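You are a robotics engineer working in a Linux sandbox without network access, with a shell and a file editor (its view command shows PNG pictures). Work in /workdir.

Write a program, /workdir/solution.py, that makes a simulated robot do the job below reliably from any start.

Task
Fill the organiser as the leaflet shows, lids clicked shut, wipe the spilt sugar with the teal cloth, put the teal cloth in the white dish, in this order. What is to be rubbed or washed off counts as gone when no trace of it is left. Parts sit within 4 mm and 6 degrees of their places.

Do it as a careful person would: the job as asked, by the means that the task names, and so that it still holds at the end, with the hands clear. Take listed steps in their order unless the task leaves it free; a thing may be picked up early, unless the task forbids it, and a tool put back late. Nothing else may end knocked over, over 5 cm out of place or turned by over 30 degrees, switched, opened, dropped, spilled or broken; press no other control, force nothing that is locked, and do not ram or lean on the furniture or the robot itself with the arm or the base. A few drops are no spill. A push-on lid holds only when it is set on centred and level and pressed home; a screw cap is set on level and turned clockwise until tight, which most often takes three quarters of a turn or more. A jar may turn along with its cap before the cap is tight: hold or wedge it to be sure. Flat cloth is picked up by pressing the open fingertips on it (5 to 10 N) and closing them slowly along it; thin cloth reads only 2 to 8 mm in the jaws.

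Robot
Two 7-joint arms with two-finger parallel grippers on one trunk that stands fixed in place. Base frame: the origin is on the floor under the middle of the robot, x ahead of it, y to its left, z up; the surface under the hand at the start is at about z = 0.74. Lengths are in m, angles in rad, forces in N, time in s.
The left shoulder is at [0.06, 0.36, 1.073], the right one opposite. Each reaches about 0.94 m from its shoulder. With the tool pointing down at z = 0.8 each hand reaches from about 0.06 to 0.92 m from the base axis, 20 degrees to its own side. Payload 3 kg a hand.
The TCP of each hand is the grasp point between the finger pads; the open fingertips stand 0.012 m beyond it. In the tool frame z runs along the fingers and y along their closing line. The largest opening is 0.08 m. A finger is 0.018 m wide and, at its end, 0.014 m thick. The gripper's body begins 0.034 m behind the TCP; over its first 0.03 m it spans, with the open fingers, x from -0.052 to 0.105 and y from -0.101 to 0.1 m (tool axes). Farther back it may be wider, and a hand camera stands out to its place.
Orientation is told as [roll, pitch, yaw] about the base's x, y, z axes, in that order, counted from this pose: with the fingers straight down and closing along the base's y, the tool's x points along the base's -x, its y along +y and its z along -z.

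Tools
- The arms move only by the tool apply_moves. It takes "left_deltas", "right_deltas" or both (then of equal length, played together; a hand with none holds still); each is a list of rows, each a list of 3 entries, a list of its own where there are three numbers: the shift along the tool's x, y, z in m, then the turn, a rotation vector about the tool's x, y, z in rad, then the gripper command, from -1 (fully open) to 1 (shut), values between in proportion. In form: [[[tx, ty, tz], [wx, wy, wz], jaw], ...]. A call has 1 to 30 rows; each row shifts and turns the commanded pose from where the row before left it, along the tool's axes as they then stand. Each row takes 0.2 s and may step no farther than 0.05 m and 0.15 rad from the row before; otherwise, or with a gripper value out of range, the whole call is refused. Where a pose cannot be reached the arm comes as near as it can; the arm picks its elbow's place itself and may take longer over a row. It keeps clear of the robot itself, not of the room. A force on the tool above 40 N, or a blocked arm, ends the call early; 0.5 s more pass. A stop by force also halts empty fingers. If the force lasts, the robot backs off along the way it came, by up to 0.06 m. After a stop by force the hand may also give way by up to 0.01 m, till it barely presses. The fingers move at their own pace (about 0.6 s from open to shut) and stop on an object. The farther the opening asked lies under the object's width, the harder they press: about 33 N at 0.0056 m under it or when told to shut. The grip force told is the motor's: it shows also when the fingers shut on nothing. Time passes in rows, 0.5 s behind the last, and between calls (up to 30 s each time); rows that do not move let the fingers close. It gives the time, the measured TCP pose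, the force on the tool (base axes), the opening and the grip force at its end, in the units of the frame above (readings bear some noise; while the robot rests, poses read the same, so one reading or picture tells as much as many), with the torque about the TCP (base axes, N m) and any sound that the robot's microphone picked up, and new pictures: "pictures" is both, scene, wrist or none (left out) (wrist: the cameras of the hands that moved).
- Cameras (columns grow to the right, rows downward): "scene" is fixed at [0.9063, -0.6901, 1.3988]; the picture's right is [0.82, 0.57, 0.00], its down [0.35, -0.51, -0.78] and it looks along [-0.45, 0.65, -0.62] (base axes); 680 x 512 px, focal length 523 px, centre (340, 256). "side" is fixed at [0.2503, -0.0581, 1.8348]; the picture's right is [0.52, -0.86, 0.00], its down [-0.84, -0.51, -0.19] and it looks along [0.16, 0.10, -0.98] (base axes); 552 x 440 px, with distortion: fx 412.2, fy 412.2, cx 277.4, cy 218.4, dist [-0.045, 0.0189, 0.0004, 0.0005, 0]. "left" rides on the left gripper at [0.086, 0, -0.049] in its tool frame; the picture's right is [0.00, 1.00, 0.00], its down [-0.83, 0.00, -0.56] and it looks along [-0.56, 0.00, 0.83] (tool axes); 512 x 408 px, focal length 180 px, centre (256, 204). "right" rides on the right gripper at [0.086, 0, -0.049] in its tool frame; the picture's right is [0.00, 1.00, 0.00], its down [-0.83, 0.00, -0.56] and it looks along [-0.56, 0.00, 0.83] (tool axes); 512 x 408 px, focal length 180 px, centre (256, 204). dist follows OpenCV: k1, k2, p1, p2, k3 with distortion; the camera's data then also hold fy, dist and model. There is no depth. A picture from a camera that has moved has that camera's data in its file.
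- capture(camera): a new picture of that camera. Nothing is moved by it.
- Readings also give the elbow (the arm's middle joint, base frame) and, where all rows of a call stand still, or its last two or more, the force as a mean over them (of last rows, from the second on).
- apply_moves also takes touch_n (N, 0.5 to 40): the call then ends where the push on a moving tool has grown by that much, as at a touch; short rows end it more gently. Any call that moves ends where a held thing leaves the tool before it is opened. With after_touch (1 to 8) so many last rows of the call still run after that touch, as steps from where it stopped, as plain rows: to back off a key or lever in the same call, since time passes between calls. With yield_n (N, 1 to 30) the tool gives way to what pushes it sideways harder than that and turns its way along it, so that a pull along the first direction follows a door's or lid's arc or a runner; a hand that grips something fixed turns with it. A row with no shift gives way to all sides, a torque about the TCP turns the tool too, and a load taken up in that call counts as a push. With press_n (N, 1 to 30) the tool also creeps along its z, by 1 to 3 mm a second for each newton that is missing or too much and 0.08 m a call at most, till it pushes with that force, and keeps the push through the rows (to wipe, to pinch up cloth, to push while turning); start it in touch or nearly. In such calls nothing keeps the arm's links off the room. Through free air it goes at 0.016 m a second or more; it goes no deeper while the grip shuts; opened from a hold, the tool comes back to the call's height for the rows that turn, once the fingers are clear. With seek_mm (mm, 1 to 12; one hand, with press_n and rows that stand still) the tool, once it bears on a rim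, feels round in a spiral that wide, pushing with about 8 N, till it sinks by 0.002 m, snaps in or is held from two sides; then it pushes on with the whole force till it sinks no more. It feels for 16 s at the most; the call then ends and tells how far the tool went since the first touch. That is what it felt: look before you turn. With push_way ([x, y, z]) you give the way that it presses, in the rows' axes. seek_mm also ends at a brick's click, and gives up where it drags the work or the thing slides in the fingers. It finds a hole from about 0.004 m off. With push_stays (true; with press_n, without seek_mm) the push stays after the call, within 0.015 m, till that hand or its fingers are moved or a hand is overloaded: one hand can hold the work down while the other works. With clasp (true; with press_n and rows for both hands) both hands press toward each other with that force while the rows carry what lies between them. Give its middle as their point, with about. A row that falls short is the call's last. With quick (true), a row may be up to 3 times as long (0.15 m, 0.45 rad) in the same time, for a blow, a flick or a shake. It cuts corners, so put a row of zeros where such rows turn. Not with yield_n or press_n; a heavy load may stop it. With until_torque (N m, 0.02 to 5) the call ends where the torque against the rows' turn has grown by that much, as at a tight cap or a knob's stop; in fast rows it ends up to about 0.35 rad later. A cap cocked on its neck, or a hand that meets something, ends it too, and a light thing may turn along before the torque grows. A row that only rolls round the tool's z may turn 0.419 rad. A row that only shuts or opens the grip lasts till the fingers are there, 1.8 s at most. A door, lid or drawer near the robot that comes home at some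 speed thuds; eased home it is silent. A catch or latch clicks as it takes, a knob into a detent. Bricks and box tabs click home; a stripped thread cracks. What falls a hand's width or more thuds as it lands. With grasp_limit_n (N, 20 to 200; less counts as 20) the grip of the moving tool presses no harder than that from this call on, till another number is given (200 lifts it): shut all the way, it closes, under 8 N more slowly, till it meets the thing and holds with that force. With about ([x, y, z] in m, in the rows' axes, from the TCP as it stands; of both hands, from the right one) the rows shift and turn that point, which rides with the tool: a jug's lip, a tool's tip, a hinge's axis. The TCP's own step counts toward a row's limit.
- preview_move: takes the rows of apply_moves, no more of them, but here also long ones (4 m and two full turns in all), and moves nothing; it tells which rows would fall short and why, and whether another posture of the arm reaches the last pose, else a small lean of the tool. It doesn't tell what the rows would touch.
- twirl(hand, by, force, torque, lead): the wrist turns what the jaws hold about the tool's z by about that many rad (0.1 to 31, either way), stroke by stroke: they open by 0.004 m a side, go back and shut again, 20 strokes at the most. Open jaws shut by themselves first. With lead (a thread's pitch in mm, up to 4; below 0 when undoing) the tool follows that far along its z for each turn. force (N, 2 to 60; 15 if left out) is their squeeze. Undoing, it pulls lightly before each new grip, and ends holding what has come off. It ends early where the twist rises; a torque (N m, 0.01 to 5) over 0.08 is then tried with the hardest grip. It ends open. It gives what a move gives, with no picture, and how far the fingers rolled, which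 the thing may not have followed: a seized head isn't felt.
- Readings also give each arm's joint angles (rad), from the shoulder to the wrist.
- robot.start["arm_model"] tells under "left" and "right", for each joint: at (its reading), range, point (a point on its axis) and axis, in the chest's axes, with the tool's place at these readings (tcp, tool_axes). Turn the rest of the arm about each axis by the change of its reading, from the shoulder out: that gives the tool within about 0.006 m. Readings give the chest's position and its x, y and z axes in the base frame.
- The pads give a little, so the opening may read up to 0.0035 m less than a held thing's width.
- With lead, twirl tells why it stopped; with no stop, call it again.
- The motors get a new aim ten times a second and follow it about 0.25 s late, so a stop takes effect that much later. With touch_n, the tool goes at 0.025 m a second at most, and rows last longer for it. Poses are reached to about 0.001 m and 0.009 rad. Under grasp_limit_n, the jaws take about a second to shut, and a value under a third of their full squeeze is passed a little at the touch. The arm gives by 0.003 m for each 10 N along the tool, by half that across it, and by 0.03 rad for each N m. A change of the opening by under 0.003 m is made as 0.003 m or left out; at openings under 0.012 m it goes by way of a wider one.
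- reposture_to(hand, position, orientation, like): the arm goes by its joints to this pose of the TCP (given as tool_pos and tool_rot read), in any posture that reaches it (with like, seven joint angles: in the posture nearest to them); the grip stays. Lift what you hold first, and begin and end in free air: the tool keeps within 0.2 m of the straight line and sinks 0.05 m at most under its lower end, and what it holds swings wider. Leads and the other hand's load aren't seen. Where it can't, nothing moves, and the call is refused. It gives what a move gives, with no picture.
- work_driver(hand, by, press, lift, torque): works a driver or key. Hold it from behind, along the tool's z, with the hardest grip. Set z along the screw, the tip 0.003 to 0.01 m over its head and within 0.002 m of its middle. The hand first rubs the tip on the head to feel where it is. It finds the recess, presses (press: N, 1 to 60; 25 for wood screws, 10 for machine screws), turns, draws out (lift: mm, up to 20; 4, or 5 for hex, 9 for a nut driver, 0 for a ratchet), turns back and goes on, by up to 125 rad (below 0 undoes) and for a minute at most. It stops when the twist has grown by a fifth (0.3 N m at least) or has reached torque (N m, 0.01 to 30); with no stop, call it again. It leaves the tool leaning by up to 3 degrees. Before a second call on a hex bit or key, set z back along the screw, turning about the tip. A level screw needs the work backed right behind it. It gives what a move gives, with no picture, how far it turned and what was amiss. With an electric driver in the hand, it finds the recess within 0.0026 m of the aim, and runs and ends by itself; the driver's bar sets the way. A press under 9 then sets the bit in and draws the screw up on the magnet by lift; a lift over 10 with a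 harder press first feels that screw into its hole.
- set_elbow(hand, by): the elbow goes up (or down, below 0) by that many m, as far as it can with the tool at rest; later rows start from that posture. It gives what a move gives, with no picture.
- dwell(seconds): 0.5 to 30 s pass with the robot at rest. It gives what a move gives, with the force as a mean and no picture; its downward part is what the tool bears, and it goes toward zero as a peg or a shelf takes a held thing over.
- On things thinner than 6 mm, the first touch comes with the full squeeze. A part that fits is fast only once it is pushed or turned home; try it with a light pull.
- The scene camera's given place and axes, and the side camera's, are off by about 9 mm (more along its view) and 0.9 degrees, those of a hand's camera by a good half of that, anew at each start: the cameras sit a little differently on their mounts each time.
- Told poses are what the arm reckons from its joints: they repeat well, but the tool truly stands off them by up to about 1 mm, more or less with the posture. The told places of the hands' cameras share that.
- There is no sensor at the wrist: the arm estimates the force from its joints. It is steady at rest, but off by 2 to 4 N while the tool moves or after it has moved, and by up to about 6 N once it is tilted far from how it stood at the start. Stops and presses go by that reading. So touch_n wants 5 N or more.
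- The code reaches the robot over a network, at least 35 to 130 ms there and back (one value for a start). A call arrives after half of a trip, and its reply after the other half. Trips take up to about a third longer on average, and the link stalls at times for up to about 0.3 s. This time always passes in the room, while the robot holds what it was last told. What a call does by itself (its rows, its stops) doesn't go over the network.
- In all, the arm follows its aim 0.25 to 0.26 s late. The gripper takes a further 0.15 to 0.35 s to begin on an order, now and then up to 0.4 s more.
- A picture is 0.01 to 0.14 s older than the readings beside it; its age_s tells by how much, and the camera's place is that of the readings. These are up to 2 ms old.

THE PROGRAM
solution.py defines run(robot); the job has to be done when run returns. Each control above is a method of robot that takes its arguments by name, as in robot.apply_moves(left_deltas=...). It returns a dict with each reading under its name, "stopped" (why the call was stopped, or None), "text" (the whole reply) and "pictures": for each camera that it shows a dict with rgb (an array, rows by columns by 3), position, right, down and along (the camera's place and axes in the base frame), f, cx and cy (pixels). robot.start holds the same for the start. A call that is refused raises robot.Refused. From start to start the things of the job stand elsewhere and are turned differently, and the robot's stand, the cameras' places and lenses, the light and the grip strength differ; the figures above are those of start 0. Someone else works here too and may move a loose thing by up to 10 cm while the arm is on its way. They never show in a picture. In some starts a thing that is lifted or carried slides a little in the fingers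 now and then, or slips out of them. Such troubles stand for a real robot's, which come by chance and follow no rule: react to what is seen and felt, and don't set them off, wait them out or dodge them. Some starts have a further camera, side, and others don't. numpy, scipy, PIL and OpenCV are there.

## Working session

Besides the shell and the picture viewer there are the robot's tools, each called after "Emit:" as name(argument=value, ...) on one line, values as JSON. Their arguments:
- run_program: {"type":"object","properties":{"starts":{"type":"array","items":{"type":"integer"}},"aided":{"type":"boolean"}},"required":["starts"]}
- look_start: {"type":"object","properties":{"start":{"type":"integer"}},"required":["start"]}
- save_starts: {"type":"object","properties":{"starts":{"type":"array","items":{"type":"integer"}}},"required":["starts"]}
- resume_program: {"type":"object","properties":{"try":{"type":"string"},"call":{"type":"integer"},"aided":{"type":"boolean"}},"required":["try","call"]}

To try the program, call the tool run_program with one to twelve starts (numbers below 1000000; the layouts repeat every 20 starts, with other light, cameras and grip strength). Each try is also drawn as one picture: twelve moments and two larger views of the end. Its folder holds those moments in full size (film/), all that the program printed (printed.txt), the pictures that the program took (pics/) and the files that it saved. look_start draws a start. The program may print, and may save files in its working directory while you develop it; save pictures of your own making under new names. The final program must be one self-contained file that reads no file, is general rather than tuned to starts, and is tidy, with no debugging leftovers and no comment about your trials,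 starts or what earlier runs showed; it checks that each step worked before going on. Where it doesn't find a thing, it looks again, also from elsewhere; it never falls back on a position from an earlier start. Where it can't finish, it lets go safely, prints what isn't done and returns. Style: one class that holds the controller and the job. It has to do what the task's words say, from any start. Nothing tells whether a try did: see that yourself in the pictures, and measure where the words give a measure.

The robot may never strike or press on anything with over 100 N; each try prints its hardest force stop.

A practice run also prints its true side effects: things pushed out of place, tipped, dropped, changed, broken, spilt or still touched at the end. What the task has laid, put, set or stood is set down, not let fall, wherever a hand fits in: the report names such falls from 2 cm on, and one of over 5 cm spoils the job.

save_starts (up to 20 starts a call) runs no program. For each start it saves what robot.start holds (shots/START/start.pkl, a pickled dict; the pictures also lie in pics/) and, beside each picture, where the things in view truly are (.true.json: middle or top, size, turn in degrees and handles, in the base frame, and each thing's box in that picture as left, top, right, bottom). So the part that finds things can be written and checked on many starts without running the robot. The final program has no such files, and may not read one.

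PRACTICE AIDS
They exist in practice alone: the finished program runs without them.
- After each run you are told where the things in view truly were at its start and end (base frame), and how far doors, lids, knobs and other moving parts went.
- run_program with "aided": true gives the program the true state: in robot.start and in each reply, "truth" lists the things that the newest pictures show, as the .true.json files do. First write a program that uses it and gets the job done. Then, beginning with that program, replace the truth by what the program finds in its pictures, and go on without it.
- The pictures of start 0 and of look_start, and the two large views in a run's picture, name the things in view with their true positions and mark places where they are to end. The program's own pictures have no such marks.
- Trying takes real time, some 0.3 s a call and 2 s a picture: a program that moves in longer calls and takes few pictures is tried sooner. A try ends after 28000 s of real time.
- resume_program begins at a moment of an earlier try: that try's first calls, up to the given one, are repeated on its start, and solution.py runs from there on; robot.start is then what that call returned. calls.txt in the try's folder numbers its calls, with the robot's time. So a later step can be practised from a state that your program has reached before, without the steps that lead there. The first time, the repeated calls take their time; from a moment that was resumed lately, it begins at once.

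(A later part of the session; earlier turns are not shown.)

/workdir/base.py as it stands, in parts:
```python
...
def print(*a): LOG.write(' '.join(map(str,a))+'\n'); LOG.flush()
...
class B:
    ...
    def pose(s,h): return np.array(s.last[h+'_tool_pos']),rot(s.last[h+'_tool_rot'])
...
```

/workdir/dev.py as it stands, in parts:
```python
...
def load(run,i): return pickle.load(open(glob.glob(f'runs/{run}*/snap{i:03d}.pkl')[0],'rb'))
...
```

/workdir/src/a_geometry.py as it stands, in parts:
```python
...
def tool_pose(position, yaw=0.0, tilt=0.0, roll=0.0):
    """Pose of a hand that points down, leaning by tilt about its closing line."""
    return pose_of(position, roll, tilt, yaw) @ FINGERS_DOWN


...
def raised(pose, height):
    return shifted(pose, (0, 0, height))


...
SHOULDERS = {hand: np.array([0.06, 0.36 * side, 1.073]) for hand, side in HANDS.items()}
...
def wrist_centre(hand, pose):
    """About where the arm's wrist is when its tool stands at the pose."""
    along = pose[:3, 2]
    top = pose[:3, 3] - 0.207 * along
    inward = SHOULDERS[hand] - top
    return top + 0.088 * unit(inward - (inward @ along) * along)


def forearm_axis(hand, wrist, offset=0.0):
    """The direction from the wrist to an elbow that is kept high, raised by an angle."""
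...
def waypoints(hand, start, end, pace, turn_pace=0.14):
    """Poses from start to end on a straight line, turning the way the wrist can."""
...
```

```bash
cd /workdir && awk '/^ *#514 /,0' runs/033_start58/log.txt | cut -c1-250 | head -70; cat tmp/sh.py
```

```text
 #514  left=9 t 1189.2 [455.3 2.7 917.0] [0.1 9.0 0.1] F [0.7 -1.6 -0.4] w 0.0112 q3 0.44  
 #515 pic 161 left
 sugar 0  [0.395, -0.05, 0.74]
< wipe_up_sugar  None  cpu 3.3
> put_cloth_in_dish
 < choose list8 plan(('cloth', 'left', 0)  c9.8 -69/-27>-69/-27 [582.9 -292.0 757.8])  cpu 0.0
 > dish_is_under .
  #518  left=18 t 1193.9 [583.1 -291.5 876.7] [0.0 -26.8 -68.4] F [0.8 -0.4 -1.7] w 0.0105 q3 0.57  
  #519 pic 162 left
  fit dish_is_under dish ev 0.69 moved [1.7 0.6 0.0] err[1.2 1.1 0.0][-0.1]
 < dish_is_under  True  cpu 0.3
 > lay_cloth .
  #520  left=8 t 1196.4 [582.9 -292.5 808.4] [-0.1 -26.8 -68.7] F [0.2 -0.4 -1.1] w 0.0105 q3 0.53  
  #521  touch_n=7 left=18 t 1200.6 [584.2 -291.8 770.6] [-0.2 -27.3 -68.5] F [0.1 -1.3 2.5] w 0.0105 q3 0.51 STOP 
  #522  left=1 t 1201.7 [583.2 -292.3 769.3] [-0.2 -27.3 -68.5] F [-0.6 -1.1 -0.1] w 0.0394 q3 0.51  
  MOVED cloth [0.591, -0.308, 0.761] [0.61, -0.307, 0.752] None
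  #523  left=9 t 1204.1 [583.1 -291.9 909.7] [-0.2 -27.3 -68.5] F [-0.7 0.4 -1.4] w 0.0394 q3 0.57  
  #524 pic 163 left
 < lay_cloth  FAIL  cpu 0.2
 > take_cloth list4
  > locate cloth
   > look_closely cloth 0.52
    #525  left=30 t 1211.1 [401.1 368.4 1059.1] [0.1 -6.7 -17.0] F [1.8 -0.6 -1.2] w 0.0394 q3 0.27  
    #526  left=12 t 1214.1 [342.8 580.9 1100.7] [0.0 -0.2 -0.3] F [1.8 -1.6 0.8] w 0.0394 q3 -0.01  
    #527  right=23 t 1219.4 [554.7 -202.4 1006.6] [-0.1 2.7 -72.6] F [-0.6 1.5 2.3] w 0.0473 q3 1.43  
    #528 pic 164 right
    #529  right=13 t 1222.8 [613.9 -304.5 992.6] [0.3 31.6 -21.2] F [0.1 1.9 2.9] w 0.0473 q3 1.92  
    #530 pic 165 right
    #531  right=12 t 1226.1 [497.2 -331.0 1006.7] [0.0 2.8 24.5] F [0.4 1.6 3.1] w 0.0473 q3 1.21  
    #532 pic 166 right
    #533  right=13 t 1229.5 [579.9 -385.0 1007.0] [0.0 2.7 87.6] F [-0.4 0.4 0.4] w 0.0473 q3 1.54  
    #534 pic 167 right
    < recognise cloth True err[-0.5 -3.7 -5.0] cpu 0.0
   < look_closely  True  cpu 1.0
  < locate  None  cpu 1.0
   #535  right=18 t 1234.0 [339.7 -579.0 1101.4] [-0.2 -0.1 0.1] F [1.6 1.2 0.8] w 0.0473 q3 0.69  
  < choose list98 plan(('cloth', 'right', 3)  c0.1 23/0>21/0 [583.5 -293.5 755.0])  cpu 0.1
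  #538  right=23 t 1239.8 [609.7 -311.6 893.7] [0.0 0.0 22.9] F [-1.1 3.8 0.1] w 0.0799 q3 1.95  
  #539 pic 168 right
  #540  right=3 t 1241.1 [608.5 -310.8 825.1] [0.0 0.1 23.4] F [-0.9 2.0 2.7] w 0.0799 q3 2.12  
  #541 pic 169 right
  #542  touch_n=7 right=19 t 1246.3 [611.1 -310.5 763.5] [0.0 0.0 23.4] F [-0.9 0.7 3.8] w 0.0799 q3 2.25 STOP 
  MOVED cloth [0.61, -0.307, 0.75] [0.611, -0.308, 0.758] None
  #543  grasp_limit_n=200 press_n=8 right=15 t 1252.6 [610.7 -310.6 764.2] [-0.1 -0.3 23.1] F [-0.7 1.0 8.1] w 0.0102 q3 2.25  
  MOVED cloth [0.611, -0.308, 0.758] [0.61, -0.308, 0.821] None
  #544  right=5 t 1254.2 [610.2 -310.6 831.6] [0.0 0.2 23.1] F [-0.9 1.9 0.9] w 0.0102 q3 2.10  
 < take_cloth  True  cpu 1.5
 < choose list91 plan(('cloth', 'right', 3)  c0.2 66/0>66/0 [583.5 -293.5 755.0])  cpu 0.0
 > dish_is_under .
  #547  right=11 t 1257.2 [583.3 -293.1 875.2] [-0.2 -0.2 66.3] F [0.4 1.3 1.3] w 0.0099 q3 2.04  
  #548 pic 170 right
  fit dish_is_under dish ev 1.25 moved [0.1 -0.4 0.0] err[-0.4 0.1 0.0][0.4]
 < dish_is_under  True  cpu 0.2
 > lay_cloth .
  #549  right=8 t 1259.6 [583.5 -293.5 804.0] [0.1 0.2 66.2] F [2.3 3.3 1.0] w 0.0099 q3 2.25  
  #550  touch_n=7 right=18 t 1263.8 [584.1 -293.1 765.2] [-0.2 -0.2 66.6] F [0.6 1.8 4.9] w 0.0099 q3 2.34 STOP 
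  #551  right=1 t 1265.0 [584.0 -293.2 764.3] [-0.2 -0.2 66.6] F [1.2 1.7 4.5] w 0.0398 q3 2.35  
  #552  right=9 t 1267.4 [584.7 -293.6 904.4] [-0.2 -0.2 66.6] F [-2.5 1.3 -0.2] w 0.0398 q3 1.95  
  #553 pic 171 right
 < lay_cloth  True  cpu 0.2
< put_cloth_in_dish  None  cpu 2.6
> let_go
< let_go  None  cpu 0.0
#554  right=22 t 1272.6 [340.9 -579.3 1101.1] [0.1 0.2 -0.1] F [-0.3 2.0 -0.1] w 0.0398 q3 0.68  
END [] cpu 270 rss 330
# sh.py RUN:name:pic ... show pictures with the true pose drawn
exec(open('rp.py').read())
ims=[]
for arg in sys.argv[1:]:
    run,name,i=arg.split(':'); R=Run(run.replace('_','_start')); i=int(i); v=R.view(i); sc=R.scene(i)
    if name in sc and name!='cloth':
        print(arg,'edges %.2f colour %.2f'%(edge_hits([v],name,sc).mean(),colouring([v],name,sc))); k=int(np.clip(0.12/SHAPES[name].radius,1,5))
        ims.append(draw(v,sc,[name],k,(name,400,400)))
    else: ims.append(cv2.resize(np.clip(v.image*1.2,0,255).astype(np.uint8),(502,400)))
cv2.imwrite('tmp/a.png',np.hstack(ims)[...,::-1])
```

```bash
cd /workdir && sed -n 1,330p src/b_vision.py
```

```text
# ------------------------------------------------------------------------- pictures

TABLE_COLOUR = np.array([147.0, 110.0, 41.0])
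COLOURS = {  # RGB in light and in shade, in a picture that is balanced on the table top
    "wood": ((145, 106, 30), (150, 113, 45), (160, 127, 62), (100, 73, 22)),
    "birch": ((92, 71, 40), (119, 100, 67), (161, 140, 98), (70, 56, 34)),
    "white": ((102, 90, 73), (115, 107, 94), (136, 139, 135), (185, 189, 184)),
    "tissue": ((114, 108, 96), (101, 147, 162), (140, 148, 148), (141, 171, 182), (196, 205, 208),
               (70, 100, 110)),
    "black": ((12, 12, 12), (22, 18, 14), (25, 25, 24), (42, 44, 45)),
    "peach": ((121, 87, 54), (112, 94, 69), (105, 95, 78), (130, 97, 69)),
    "dark": ((41, 29, 11), (47, 32, 7), (42, 33, 20), (45, 39, 33)),
    "amber": ((88, 51, 9), (88, 54, 22), (89, 61, 38), (62, 37, 10)),
    "yellow": ((125, 101, 19), (163, 140, 37), (179, 157, 61)),
    "red": ((85, 25, 20), (123, 32, 29), (125, 46, 44), (151, 70, 69)),
    "green": ((35, 52, 27), (47, 54, 27), (41, 65, 38)),
    "teal": ((20, 71, 74), (19, 90, 95), (13, 45, 44), (35, 95, 98)),
}
CHANNEL = {colour: index for index, colour in enumerate(COLOURS)}
WORKSPACE = np.array([(0.15, -0.85), (1.25, 0.85)])
VOXEL = 0.006
FIXED = (0, 0, 0, 0, 0, 0)


def colour_features(rgb):
    """Two hues and a brightness, each in units of its usual scatter."""
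    red, green, blue = np.moveaxis(np.log(np.asarray(rgb, np.float32) + 20), -1, 0)
    return np.stack([(red - green) / 0.04, (blue - green) / 0.1, (red + green + blue) / 0.75], -1)


def colour_odds(image):
    """For each pixel and colour, how well it fits as against the best fitting one (0 to 255)."""
    swatches = colour_features(np.vstack(list(COLOURS.values())))
    owners = np.repeat(np.eye(len(COLOURS), dtype=np.float32),
                       [len(shades) for shades in COLOURS.values()], axis=0)
    features = colour_features(image).reshape(-1, 3)
    squares = (features ** 2).sum(axis=1)[:, None] - 2 * features @ swatches.T
    likeness = np.square(np.square(6 / (6 + squares + (swatches ** 2).sum(axis=1)))) @ owners
    odds = likeness / (likeness.max(axis=1, keepdims=True) + 1e-4)
    return np.uint8(255 * odds).reshape(*image.shape[:2], -1)


def table_colour(rgb):
    """The median colour of a picture's wooden pixels, or None if it has too few."""
    red, green, blue = np.moveaxis(rgb.astype(float), -1, 0)
    wooden = (red > 40) & (blue < 0.5 * red) & (green > 0.6 * red) & (green < 0.92 * red)
    return np.median(rgb[wooden], axis=0) if wooden.sum() > 2000 else None


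def make_view(hand, picture, balance, opening, correction):
    """A hand camera's picture with all that is needed to measure in it."""
    told = pose_of(picture["position"])
    told[:3, :3] = Rotation.from_matrix(
        np.column_stack([picture["right"], picture["down"], picture["along"]])).as_matrix()
    image = cv2.GaussianBlur(picture["rgb"].astype(np.float32), (0, 0), 0.6)
    image *= np.float32(TABLE_COLOUR / balance)
    view = SimpleNamespace(hand=hand, told=told, tool=told @ inverse(CAMERA_MOUNT), image=image,
                           odds=colour_odds(image), opening=opening, focal=picture["f"],
                           centre=np.array([picture["cx"], picture["cy"]]) - 0.5)
    correct_view(view, correction)
    return view


def correct_view(view, correction):
    """Place the camera on its mount and mask what its own hand covers (None: not known yet)."""
    view.pose = view.told if correction is None else view.told @ correction
    view.clear = np.ones(view.image.shape[:2], np.float32)
    covers = [transform(finger, piece.corners)
              for finger in finger_poses(view.opening) for piece in FINGER] + [PALM.points]
    for points in covers:
        pixels = project(view, transform(view.tool, points))
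        paint(view.clear, pixels[pixels[:, 1] > 0], 0, 20 if correction is None else 4)


def paint(mask, pixels, value, margin):
    """Fill the convex outline of some pixels, and a margin round it."""
    outline = cv2.convexHull(pixels.round().astype(np.int32))
    cv2.fillConvexPoly(mask, outline, value)
    cv2.polylines(mask, [outline], True, value, 2 * margin + 1)


def project(view, points):
    """Pixels of points; those behind the camera land far outside the picture."""
    local = transform(inverse(view.pose), points)
    pixels = view.centre + view.focal * local[..., :2] / np.maximum(local[..., 2:], 1e-3)
    return np.where(local[..., 2:] > 0.01, pixels, -1e4).astype(np.float32)


def sample(image, pixels):
    """An image's values at a two-dimensional array of pixels; zero outside it."""
    return cv2.remap(image, pixels.astype(np.float32), None, cv2.INTER_LINEAR)


def hidden(points, eye, name, pose, margin):
    """Which points a thing, grown by the margin, hides from the eye."""
    model = SHAPES[name]
    points, eye = transform(inverse(pose), points), transform(inverse(pose), eye)
    near = np.linalg.norm(np.cross(unit(points - eye), model.centre - eye), axis=1)
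    near = np.flatnonzero(near < model.radius + 0.003)
    result = np.zeros(len(points), bool)
    for piece in model.solids if len(near) else ():
        normals, offsets = piece.planes[:, :3], piece.planes[:, 3] - margin
        start, end = points[near] @ normals.T + offsets, normals @ eye + offsets
        crossing = start / (start - end + 1e-12)
        enter = np.where(start > end, crossing, 0).max(axis=1, initial=0)
        leave = np.where(start < end, crossing, 1).min(axis=1, initial=1)
        result[near] |= enter < leave
    return result


def in_sight(view, points, scene, own=None):
    """Which points the view shows, past the hand and past the things of the scene."""
    shown = sample(view.clear, project(view, points)[None])[0] > 0.99
    for name, pose in scene.items():
        shown[shown] = ~hidden(points[shown], view.pose[:3, 3], name, pose,
                               -0.0007 if name == own else 0.0005)
    return shown


# --------------------------------------------------------------- searching by colour

def unexplained(view, scene):
    """A copy of a view in which colours count for less where the scene's things explain them."""
    explained = np.zeros(view.clear.shape, np.uint8)
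    for name, pose in scene.items():
        for piece in SHAPES[name].solids:
            pixels = project(view, transform(pose, piece.corners))
            if piece.colour and np.abs(pixels).max() < 5000:
                mask = np.zeros_like(explained)
                paint(mask, pixels, 1, 2)
                explained = np.maximum(explained, mask * view.odds[..., CHANNEL[piece.colour]])
    odds = np.uint8(view.odds * (1 - explained[..., None] * np.float32(0.5 / 255)))
    return SimpleNamespace(**{**vars(view), "odds": odds})


def colour_volume(views, colours, area, height):
    """For each voxel over an area, the mean odds of some colours over the views that show it."""
    axes = [np.arange(start, end, VOXEL)
            for start, end in zip((*area.min(axis=0), TABLE), (*area.max(axis=0), TABLE + height))]
    grid = np.stack(np.meshgrid(*axes, indexing="ij"), axis=-1).astype(np.float32)
    total = np.zeros((len(grid), grid[0].size // 3, len(colours) + 1), np.float32)
    for view in views:
        layers = np.dstack([*(view.odds[..., CHANNEL[colour]] * view.clear / 255
                              for colour in colours), view.clear])
        total += sample(layers, project(view, grid.reshape(len(grid), -1, 3)))
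    odds = (total[..., :-1] / (total[..., -1:] + 0.05)).reshape(*grid.shape[:3], -1)
    return SimpleNamespace(grid=grid[:, :, 0], odds={
        colour: odds[..., index].transpose(2, 0, 1).copy() for index, colour in enumerate(colours)})


def table_outline(views):
    """The corners of the smallest rectangle round the largest wooden patch."""
    volume = colour_volume(views, ["wood"], WORKSPACE, VOXEL / 2)
    wood = np.uint8(volume.odds["wood"][0] > 0.7)
    _, labels, stats, _ = cv2.connectedComponentsWithStats(cv2.erode(wood, None))
    if len(stats) < 2:
        raise RuntimeError("the table was not found")
    patch = volume.grid[labels == 1 + stats[1:, cv2.CC_STAT_AREA].argmax()]
    return cv2.boxPoints(cv2.minAreaRect(np.float32(1000 * patch[:, :2]))) / 1000


def inset(outline, points):
    """How far points lie inside a convex outline, seen from above."""
    sides = ConvexHull(outline).equations
    return -(points[..., :2] @ sides[:, :2].T + sides[:, 2]).max(axis=-1)


@functools.cache
def colour_probes(name):
    """Points where a thing makes a colour likely (weight over 0) or unlikely (under 0)."""
    if name == "leaflet":
        return [(along_loop(rectangle(0.193 + 0.02 * sign, 0.42 + 0.02 * sign, 0), 0.01)[0],
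                 "wood", sign) for sign in (-1, 1)]
    probes = []
    pieces = [piece for piece in SHAPES[name].solids if piece.colour]
    for piece in pieces:
        body = piece.points[:200] - 0.002 * piece.normals[:200]
        shell = piece.points[:200] + 0.011 * piece.normals[:200]
        for other in SHAPES[name].solids:
            shell = shell[(shell @ other.planes[:, :3].T + other.planes[:, 3]).max(axis=1) > 0.006]
        probes += [(body, piece.colour, 1 / len(pieces)), (shell, piece.colour, -0.7 / len(pieces))]
    return probes


def colour_match(volume, probes, rest):
    """How well a thing that rests like this matches the volume, at each of its places."""
    rows, columns = volume.grid.shape[:2]
    score = np.zeros((rows, columns), np.float32)
    for points, colour, weight in probes:
        odds = volume.odds[colour]
        cells = np.round(transform(rest, points) / VOXEL).astype(int)
        cells = cells[(cells[:, 2] >= 0) & (cells[:, 2] < len(odds))
                      & (np.abs(cells[:, :2]) < (rows, columns)).all(axis=1)]
        for row, column, layer in cells:
            source = odds[layer, max(0, row):rows + row, max(0, column):columns + column]
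            score[max(0, -row):rows - row, max(0, -column):columns - column] += (
                source * np.float32(weight / len(cells)))
    return score


def likely_poses(volume, name, rests, allowed, count):
    """The best matching poses of a thing, at some distance from each other."""
    probes = colour_probes(name)
    scores = np.stack([colour_match(volume, probes, rest) for rest in rests]) * allowed
    poses = []
    while len(poses) < count and scores.max() > 0.03:
        rest, row, column = np.unravel_index(scores.argmax(), scores.shape)
        poses.append(shifted(rests[rest], volume.grid[row, column]))
        distance = np.linalg.norm(volume.grid - volume.grid[row, column], axis=-1)
        scores[:, distance < 0.5 * SHAPES[name].radius] = 0
    return poses


def tumbled_poses(volume, name, count):
    """Well matching poses of a thing that may lie any way round, found by random climbing."""
    model, generator = SHAPES[name], np.random.default_rng(0)

    def match(middles, turns):
        score = 0
        for points, colour, weight in colour_probes(name):
            cells = ((points[:100] - model.centre) @ turns.inv().as_matrix() + middles[:, None]
                     - volume.grid[0, 0]) / VOXEL
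            odds = map_coordinates(volume.odds[colour], cells[..., [2, 0, 1]].T, order=1)
            score += weight * odds.mean(axis=0)
        return score

    chances = sum(volume.odds.values()).astype(float) ** 4 + 1e-9
    cells = np.unravel_index(generator.choice(chances.size, 4000, p=chances.ravel() / chances.sum()),
                             chances.shape)
    middles = volume.grid[0, 0] + VOXEL * np.column_stack(cells)[:, [1, 2, 0]]
    turns = Rotation.random(len(middles), random_state=0)
    best = match(middles, turns).argsort()[-40:]
    for spread in np.geomspace(0.5, 0.06, 10):
        steps = spread * generator.normal(size=(len(best), 30, 6))
        steps[:, 0] = 0
        steps, copies = steps.reshape(-1, 6), np.repeat(best, 30)
        middles = middles[copies] + 0.03 * steps[:, :3]
        turns = Rotation.from_rotvec(steps[:, 3:]) * turns[copies]
        scores = match(middles, turns)
        best = scores.reshape(-1, 30).argmax(axis=1) + 30 * np.arange(len(best))
    poses = []
    for index in best[(-scores[best]).argsort()]:
        pose = small_motion(np.r_[middles[index], turns[index].as_rotvec()]) @ pose_of(-model.centre)
        if len(poses) < count and all(difference(name, pose, other) > 0.012 for other in poses):
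            poses.append(pose)
    return poses


def difference(name, pose, other):
    """How far a thing's points lie apart at most in two poses, apart from turns that don't show."""
    model, change = SHAPES[name], inverse(pose) @ other
    hidden_turn = heading(change) - (model.turn and wrapped(heading(change), model.turn))
    change = change @ pose_of(yaw=-hidden_turn)
    return np.linalg.norm(transform(change, model.points[::5]) - model.points[::5], axis=1).max()


# ----------------------------------------------------------------- fitting by edges

def visible_edges(view, name, scene):
    """Samples of the edges of a thing that a view shows, with their colour channels.

    The channel is -1 where the edge isn't part of the outline of a coloured solid.
    """
    model, pose = SHAPES[name], scene[name]
    eye = transform(inverse(pose), view.pose[:3, 3])
    found, channels = [], []
    for edges, colour in ([(piece.edges, piece.colour) for piece in model.solids]
                          + [(edges, None) for edges in model.rims]):
        facing = np.einsum("nij,nj->ni", edges[:, 2:], unit(eye - edges[:, 0]))
        outline = facing.prod(axis=1) < 0
        crease = (facing.min(axis=1) > 0.2) & ((edges[:, 2] * edges[:, 3]).sum(axis=1) < 0.7)
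        found.append(edges[outline | crease])
        channels.append(np.where(outline, CHANNEL.get(colour, -1), -1)[outline | crease])
    surface = [edges[:, 0] for edges in found]
    if (hollow := model.hollow) and hollow.facing * (eye - hollow.mouth[0])[2] > 0:
        points = hollow.inside[:, 0]
        shares = (hollow.mouth[0] - points)[:, 2:] / (eye - points)[:, 2:]
        crossings = points + shares * (eye - points)
        through = inset(hollow.mouth[:, :2], crossings) > 0.001
        found.append(hollow.inside[through])
        channels.append(np.full(through.sum(), -1))
        surface.append(crossings[through])
    shown = in_sight(view, transform(pose, np.vstack(surface)), scene, own=name)
    return np.vstack(found)[shown], np.concatenate(channels)[shown]


def match_edges(view, name, scene, reach):
    """Look for a thing's edges within some pixels of where the scene has them."""
    edges, channels = visible_edges(view, name, scene)
    if len(edges) < 8:
        return None
    pose = scene[name]
    points = transform(pose, edges[:, 0])
    pixels = project(view, points)
    along = unit(project(view, transform(pose, edges[:, 0] + 0.001 * edges[:, 1])) - pixels)
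    outward = project(view, transform(pose, edges[:, 0] + 0.001 * (edges[:, 2] + edges[:, 3])))
    normals = along[:, ::-1] * (1, -1)
    normals *= np.where(((outward - pixels) * normals).sum(axis=1) < 0, -1, 1)[:, None]

    offsets = np.arange(-2 * reach - 4, 2 * reach + 5) / 2
    line = pixels[:, None] + offsets[:, None] * normals[:, None]
    profile = sum(sample(view.image, line + side * along[:, None]) for side in (-1, 0, 1)) / 3
    slope = np.linalg.norm(profile[:, 4:] - profile[:, :-4], axis=-1)[:, 1:-1]
    strength = slope[:, 1:-1] / (profile[:, 4:-4].mean(axis=-1) + 40)
    odds = sample(view.odds, line)[np.arange(len(line)), :, channels] / 255
    strength *= np.where(channels[:, None] < 0, 0.5,
                         0.3 + np.maximum(0, odds[:, :-8] - odds[:, 8:]))
    strength *= (slope[:, 1:-1] >= slope[:, :-2]) & (slope[:, 1:-1] >= slope[:, 2:])
    strength *= (sample(view.clear, line[:, 4:-4]) > 0.99)
    strength /= strength + 0.12

    offsets = offsets[4:-4]
    best = (strength * np.exp(-(offsets / reach) ** 2)).argmax(axis=1)
    rows = np.arange(len(best))
    before, peak, after = (slope[rows, best + step] for step in range(3))
    fraction = np.clip((after - before) / (2 * (2 * peak - before - after) + 1e-6), -0.5, 0.5)
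    local = transform(inverse(view.pose), points)
    gradient = np.column_stack([normals, -(normals * local[:, :2]).sum(axis=1) / local[:, 2]])
    return SimpleNamespace(points=points, shift=offsets[best] + fraction / 2,
                           strength=strength[rows, best],
                           gradient=gradient * view.focal / local[:, 2:] @ view.pose[:3, :3].T)


def edge_rates(match, frame):
    """How the edges move in the picture as the thing shifts and turns in a frame."""
    gradient = match.gradient @ frame[:3, :3]
    return np.hstack([gradient, np.cross(transform(inverse(frame), match.points), gradient)])
```

```bash
cd /workdir && sed -n 330,600p src/b_vision.py
```

```text
def robust_step(rates, shifts, strengths, slack, taken, scale):
    """The step that best explains the edges' shifts, held back by the slack of each unknown."""
    rates, step = rates * slack, np.zeros(len(slack))
    taken = taken / np.where(slack > 0, slack, 1)
    for widening in (3, 1.5, 1, 1):
        misses = (shifts - rates @ step) / (scale * widening)
        weighted = rates.T * (strengths ** 2 / (1 + misses ** 2) ** 2)
        step = np.linalg.solve(weighted @ rates + np.eye(len(slack)), weighted @ shifts - taken)
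    return step * slack


def edge_hits(views, name, scene):
    """For each sample of a thing's edges in each view, how plainly it shows in place."""
    return np.concatenate([np.zeros(10), *(
        match.strength * np.exp(-match.shift ** 2 / 2)
        for view in views if (match := match_edges(view, name, scene, 2)))])


def colouring(views, name, scene):
    """The share of a thing's surface that has its colour in the views."""
    pose, hits = scene[name], [np.zeros(5)]
    for view, piece in itertools.product(views, SHAPES[name].solids):
        points, normals = transform(pose, piece.points[:600]), piece.normals[:600] @ pose[:3, :3].T
        points = points[(normals * unit(view.pose[:3, 3] - points)).sum(axis=1) > 0.25]
        if piece.colour and len(points):
            odds = sample(view.odds, project(view, points)[None])[0, :, CHANNEL[piece.colour]]
            hits.append(odds[in_sight(view, points, scene, own=name)] / 255)
    return np.concatenate(hits).mean()


def fit_scene(views, scene, slacks, reaches, camera_slack=FIXED, axes=np.eye(4)):
    """Move some things of a scene till their edges lie on those in the views.

    slacks: for each such thing, how far it may be off along and about the axes. With a
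    camera_slack the camera moves on its mount as well. Returns the scene and that move.
    """
    scene, camera = dict(scene), np.eye(4)
    views = [SimpleNamespace(**vars(view)) for view in views]
    slack = np.concatenate([camera_slack, *slacks.values()], dtype=float)
    taken = np.zeros(len(slack))
    for reach in reaches:
        frames = [shifted(axes, transform(scene[name], SHAPES[name].centre) - axes[:3, 3])
                  for name in slacks]
        rates, matches = [], []
        for view, (index, name) in itertools.product(views, enumerate(slacks)):
            if match := match_edges(view, name, scene, reach):
                rows = np.zeros((len(match.shift), len(slacks) + 1, 6))
                rows[:, 0] = -edge_rates(match, view.pose)
                rows[:, 1 + index] = edge_rates(match, frames[index])
                rates.append(rows.reshape(len(rows), -1))
                matches.append(match)
        if not matches:
            break
        step = robust_step(np.vstack(rates), np.concatenate([match.shift for match in matches]),
                           np.concatenate([match.strength for match in matches]),
                           slack, taken, reach / 3)
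        taken += step
        camera_motion, *motions = map(small_motion, step.reshape(-1, 6))
        camera = camera @ camera_motion
        for view in views:
            view.pose = view.pose @ camera_motion
        for name, frame, motion in zip(slacks, frames, motions):
            scene[name] = frame @ motion @ inverse(frame) @ scene[name]
    return scene, camera


# ------------------------------------------------------------------ finding things

UPRIGHT = ((0, 0),)
TOPPLED = ((np.pi / 2, 0), (0, np.pi / 2), (np.pi, 0))
LOOSE = (0.008, 0.008, 0.008, 0.2, 0.2, 0.2)
FAINT, CONVINCING, SURE = 0.2, 0.35, 0.52


def rests(name, step, turns=UPRIGHT):
    """The ways a thing can rest on a floor at height 0, given as rolls and pitches."""
    poses = []
    for roll, pitch in turns:
        period = (SHAPES[name].turn or step) if np.sin(roll + pitch) ** 2 < 0.5 else 2 * np.pi
        for yaw in np.arange(0, period - 0.01, step):
            pose = pose_of(roll=roll, pitch=pitch, yaw=yaw)
            middle = transform(pose, SHAPES[name].centre)
            lowest = transform(pose, SHAPES[name].points)[:, 2].min()
            poses.append(shifted(pose, (-middle[0], -middle[1], -lowest)))
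    return poses


def lies_flat(pose):
    return max(np.abs(pose[2, :3]).max(), 1 - abs(pose[2, 2])) > 0.9995


def resting_slack(name, pose, shift):
    """How far a thing may be off from a pose while it keeps resting as it does there."""
    if not lies_flat(pose):
        return np.array(LOOSE) * shift / LOOSE[0]
    spun = SHAPES[name].turn or abs(pose[2, 2]) < 0.5
    return shift, shift, 0, 0, 0, 20 * shift * bool(spun)


def evidence(views, name, scene):
    """How well the views bear out a thing's pose: about 1 where it plainly shows there."""
    hits = edge_hits(views, name, scene)
    return hits.mean() * colouring(views, name, scene) / SHAPES[name].contrast


def refit(views, name, scene, slack, reaches=(4, 3, 2, 2), axes=np.eye(4)):
    """The evidence for a thing's fitted pose, and that pose."""
    scene = fit_scene(views, scene, {name: slack}, reaches, axes=axes)[0]
    return evidence(views, name, scene), scene[name]


def open_ground(volume, views, scene, table, height):
    """Which of a volume's places lie over the table and show at this height in two views."""
    places = volume.grid.reshape(-1, 3) + (0, 0, height)
    seen = sum(np.concatenate([in_sight(view, part, scene) for part in np.array_split(places, 4)])
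               .astype(int) for view in views)
    return (seen.reshape(volume.grid.shape[:2]) >= 2) & (inset(table, volume.grid) > 0.005)


def volume_for(views, name, area, height):
    return colour_volume(views, sorted({probe[1] for probe in colour_probes(name)}), area, height)


def find_standing(views, name, scene, table, area):
    """Evidence and pose for each place in an area where a thing may be standing on the table."""
    volume = volume_for(views, name, area, 0.01 + SHAPES[name].height * (name != "leaflet"))
    if name in ("tray", "leaflet"):
        facing = [pose_of(yaw=yaw) for yaw in np.arange(-0.7, 0.71, 0.035)]
        poses = likely_poses(volume, name, facing, inset(table, volume.grid) > 0.06, 4)
        reaches = (8, 6, 4, 3, 2)
    else:
        allowed = open_ground(volume, views, scene, table, 0.005)
        poses = likely_poses(volume, name, rests(name, np.pi / 18), allowed, 8)
        reaches = (4, 3, 2, 2)
    return [refit(views, name, {**scene, name: pose}, resting_slack(name, pose, 0.01), reaches)
            for pose in poses]


def find_fallen(views, name, scene, table, area):
    """Evidence and pose for the likeliest way in which a dropped part rests in an area."""
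    def fitted(pose, shift, reaches):
        return refit(views, name, {**scene, name: pose}, resting_slack(name, pose, shift), reaches)

    def loosened(poses):
        for pose in poses:
            yield (fit := refit(views, name, {**scene, name: pose}, LOOSE, (9, 7, 5, 4, 3, 2, 2)))
            if (level := levelled(name, fit[1], heights)) is not None:
                yield fitted(level, 0.002, (3, 2))

    def best(fits):
        kept = []
        for score, pose in sorted(fits, key=lambda fit: -merit(views, name, {**scene, name: fit[1]})
                                  * footing(name, fit[1], heights, floor)):
            if all(difference(name, pose, other) > 0.006 for _, other in kept):
                kept.append((score, pose))
        return kept[:3]

    volume, heights, floor = volume_for(views, name, area, 0.2), heights_of(scene), floor_of(scene)
    allowed = open_ground(volume, views, scene, table, 0.03)
    allowed &= heights[cells_of(volume.grid)] < TABLE + 0.001
    seat, generator = seat_of(scene, name), np.random.default_rng(0)
    fits = [fitted(seat, 0.001, (4, 3, 2, 2))]
    for turn in UPRIGHT + TOPPLED:
        poses = likely_poses(volume, name, rests(name, np.pi / 12, (turn,)), allowed, 3)
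        fits += [fitted(pose, 0.01, (6, 4, 3, 2)) for pose in poses]
    fits += loosened([seat, *(rolled(name, pose, quarters) for quarters, pose in itertools.product(
        range(4), tumbled_poses(volume, name, 4)))])
    for spread in (0, 1, 1, 0.5):
        fits = best(fits)
        fits += loosened([rolled(name, pose, quarters, spread * generator.normal(size=6) * LOOSE)
                          for _, pose in fits for quarters in (0, 0, 1, 2, 3)])
    return best(fits)[:1]


def footing(name, pose, heights, floor):
    """1 for a pose that lies flat or leans on things; less if it floats or sinks into the floor."""
    points = transform(pose, SHAPES[name].points)
    below = heights[cells_of(points)]
    gap = (points[:, 2] - below)[(below > TABLE + 0.001) | lies_flat(pose)].min(initial=1)
    sunk = (floor[cells_of(points)] - points[:, 2]).max()
    return 0.5 + 0.5 * np.exp(-(max(0, gap - 0.002, sunk - 0.002) / 0.004) ** 2)


def merit(views, name, scene):
    """How much of what the views show a part's pose explains, and how likely that pose is."""
    explained = (edge_hits(views, name, scene) - 0.27).sum() * colouring(views, name, scene)
    return (explained * (1 + 0.3 * np.tanh(top_likeness(views, name, scene)))
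            * (1 + 0.05 * scene[name][2, 2] + 0.08 * lies_flat(scene[name])))


def top_likeness(views, name, scene):
    """Over 0 where the views show a part's top as its top, under 0 where as another face."""
    pose, total = scene[name], 0
    for view in views if name in TOP_MARKS else ():
        middle, border, ratio = TOP_MARKS[name]
        points = transform(pose, np.vstack([middle, border]))
        if (pose[:3, 2] @ unit(view.pose[:3, 3] - points[0]) > 0.3
                and in_sight(view, points, scene, own=name).all()):
            red = sample(view.image, project(view, points)[None])[0, :, 0] + 1
            total += 4 * np.log(red[:len(middle)].mean() / red[len(middle):].mean() / ratio)
    return total


def rolled(name, pose, quarters, jolt=np.zeros(6)):
    """A thing's pose after some quarter turns about the x axis through its middle, and a jolt."""
    centre = SHAPES[name].centre
    return pose @ pose_of(centre, quarters * np.pi / 2) @ small_motion(jolt) @ pose_of(-centre)


def levelled(name, pose, heights):
    """The pose with a flat side down that is close to a pose, or else None."""
    model, up = SHAPES[name], pose[2, :3]
    flat = np.round(up) if model.turn or abs(up[2]) > 0.5 else unit(up * (1, 1, 0))
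    if unit(flat) @ up < 0.99:
        return None
    pose = pose @ small_motion(np.r_[model.centre, np.cross(flat, up)]) @ pose_of(-model.centre)
    points = transform(pose, model.points)
    gap = (points[:, 2] - heights[cells_of(points)]).min()
    return raised(pose, -gap * (abs(gap) < 0.005))


def plan_view(view, centre, size, height, step):
    """The points of a level square round a centre, and their pixels in a view."""
    marks = np.arange(-size / 2, size / 2, step)
    grid = np.stack(np.meshgrid(centre[0] + marks, centre[1] + marks, [height], indexing="ij"), -1)
    return grid[:, :, 0], project(view, grid[:, :, 0])


def find_cloth(views, centre, size):
    """The pose of the largest teal patch near a centre, its x axis along it, or else None."""
    total = 0
    for view in views:
        grid, pixels = plan_view(view, centre, size, TABLE + 0.012, 0.004)
        teal = view.odds[..., CHANNEL["teal"]] * view.clear / 255
        total += sample(np.dstack([teal, view.clear]), pixels)
    teal = np.uint8(total[..., 0] / (total[..., 1] + 0.05) > 0.65)
    count, labels, stats, _ = cv2.connectedComponentsWithStats(teal)
    if count < 2 or stats[1:, cv2.CC_STAT_AREA].max() < 120:
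        return None
    patch = grid[labels == 1 + stats[1:, cv2.CC_STAT_AREA].argmax(), :2]
    _, (length, width), angle = cv2.minAreaRect(np.float32(1000 * patch))
    yaw = np.radians(angle + 90 * (width > length))
    square = max(length, width) < 1.25 * min(length, width)
    return pose_of((*patch.mean(axis=0), TABLE), yaw=wrapped(yaw, np.pi / 2) if square else yaw)


def find_sugar(views, scene, table, centre, size):
    """The points of the bare table near a centre that are pale in every view that shows them."""
    votes, seen = 0, 0
    for view in views:
        grid, pixels = plan_view(view, centre, size, TABLE, 0.0015)
        red, _, blue = np.moveaxis(sample(view.image, pixels), -1, 0)
        pale = np.uint8(np.clip(200 * blue / (red + 10), 0, 255))
        bare = np.array([in_sight(view, row, scene) for row in grid[::4, ::4]], np.uint8)
        bare = cv2.erode(cv2.resize(bare, pale.shape), None, iterations=6) > 0
        sugar = (pale > 120) | (cv2.subtract(pale, cv2.medianBlur(pale, 15)) > 26)
        votes += bare & (cv2.dilate(np.uint8(sugar), None) > 0)
        seen += bare
    return grid[(votes == seen) & (seen > 0) & (inset(table, grid) > 0.03)]


def largest_cluster(points, link=0.012):
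    """The largest group of points that are linked by short steps."""
    near = cKDTree(points).sparse_distance_matrix(cKDTree(points), link)
    labels = connected_components(near, directed=False)[1]
    return points[labels == np.bincount(labels, minlength=1).argmax()]
```

```bash
cd /workdir && cat > tmp/st.py <<'E'
exec(open('src/a_geometry.py').read())
import pickle,glob
a=tool_pose((.382,-.365,.85),np.radians(140),np.radians(-18)); b=tool_pose((.5295,-.1025,.85),np.radians(-50),np.radians(-18))
def bend(hand,pose):
    w=wrist_centre(hand,pose); return -pose[:3,2]@forearm_axis(hand,w,0.21+np.pi/2)
for dz in (0,0.06,0.12):
    print(dz,[ '%.2f'%bend('right',raised(p,dz)) for p in waypoints('right',a,b,0.04,0.35)])
# bend against true q5,q6 in all recent runs
rows=[]
for d in sorted(glob.glob('runs/03[1-3]_*')):
    f=open(d+'/rec.pkl','rb')
    while True:
        try: name,k,r=pickle.load(f)
        except EOFError: break
        if name!='apply_moves': continue
        h='left' if 'left_deltas' in k else 'right'
        ro,ti,ya=r[h+'_tool_rot']; T=tool_pose(r[h+'_tool_pos'],ya,ti,ro); q=r[h+'_joint angles']
        rows.append((bend(h,T),q[4],q[5],q[2],np.linalg.norm(wrist_centre(h,T)-SHOULDERS[h]*(1,-1,1))))
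rows=np.array(rows); print(len(rows))
for lo,hi in ((-1,0),(0,.1),(.1,.2),(.2,.3),(.3,.4),(.4,.5),(.5,1)):
    m=(rows[:,0]>=lo)&(rows[:,0]<hi)
    if m.any(): print(lo,hi,m.sum(),'|q5| pct',np.percentile(abs(rows[m,1]),[50,90,100]).round(2),'q6',np.percentile(rows[m,2],[0,10,50]).round(2))
print('gap to other shoulder',np.sort(rows[:,4])[:40].round(3))
print('q3',np.percentile(abs(rows[:,3]),[50,90,99,100]))
E
python tmp/st.py
```

```text
0 ['0.51', '0.38', '0.22', '0.06', '-0.05', '-0.08', '-0.03', '0.09', '0.25', '0.43']
0.06 ['0.67', '0.56', '0.42', '0.27', '0.16', '0.12', '0.15', '0.25', '0.39', '0.54']
0.12 ['0.80', '0.71', '0.59', '0.47', '0.37', '0.32', '0.34', '0.41', '0.52', '0.65']
4976
-1 0 34 |q5| pct [0.98 1.92 2.1 ] q6 [-0.25 -0.03  0.08]
0 0.1 20 |q5| pct [0.73 1.71 1.76] q6 [0.04 0.08 0.14]
0.1 0.2 20 |q5| pct [0.52 1.43 1.61] q6 [0.14 0.18 0.45]
0.2 0.3 93 |q5| pct [0.76 1.28 2.86] q6 [-0.58  0.22  0.36]
0.3 0.4 350 |q5| pct [0.4  0.99 1.28] q6 [0.31 0.36 0.45]
0.4 0.5 480 |q5| pct [0.42 1.05 1.42] q6 [0.41 0.46 0.54]
0.5 1 3979 |q5| pct [0.27 0.74 1.52] q6 [0.53 0.68 0.96]
gap to other shoulder [0.21  0.21  0.21  0.21  0.21  0.21  0.215 0.216 0.262 0.262 0.272 0.273
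 0.275 0.277 0.28  0.282 0.282 0.283 0.283 0.291 0.291 0.291 0.308 0.309
 0.309 0.312 0.313 0.317 0.319 0.319 0.32  0.321 0.322 0.327 0.327 0.327
 0.327 0.328 0.328 0.329]
q3 [0.398   1.0585  2.43525 2.672  ]
```

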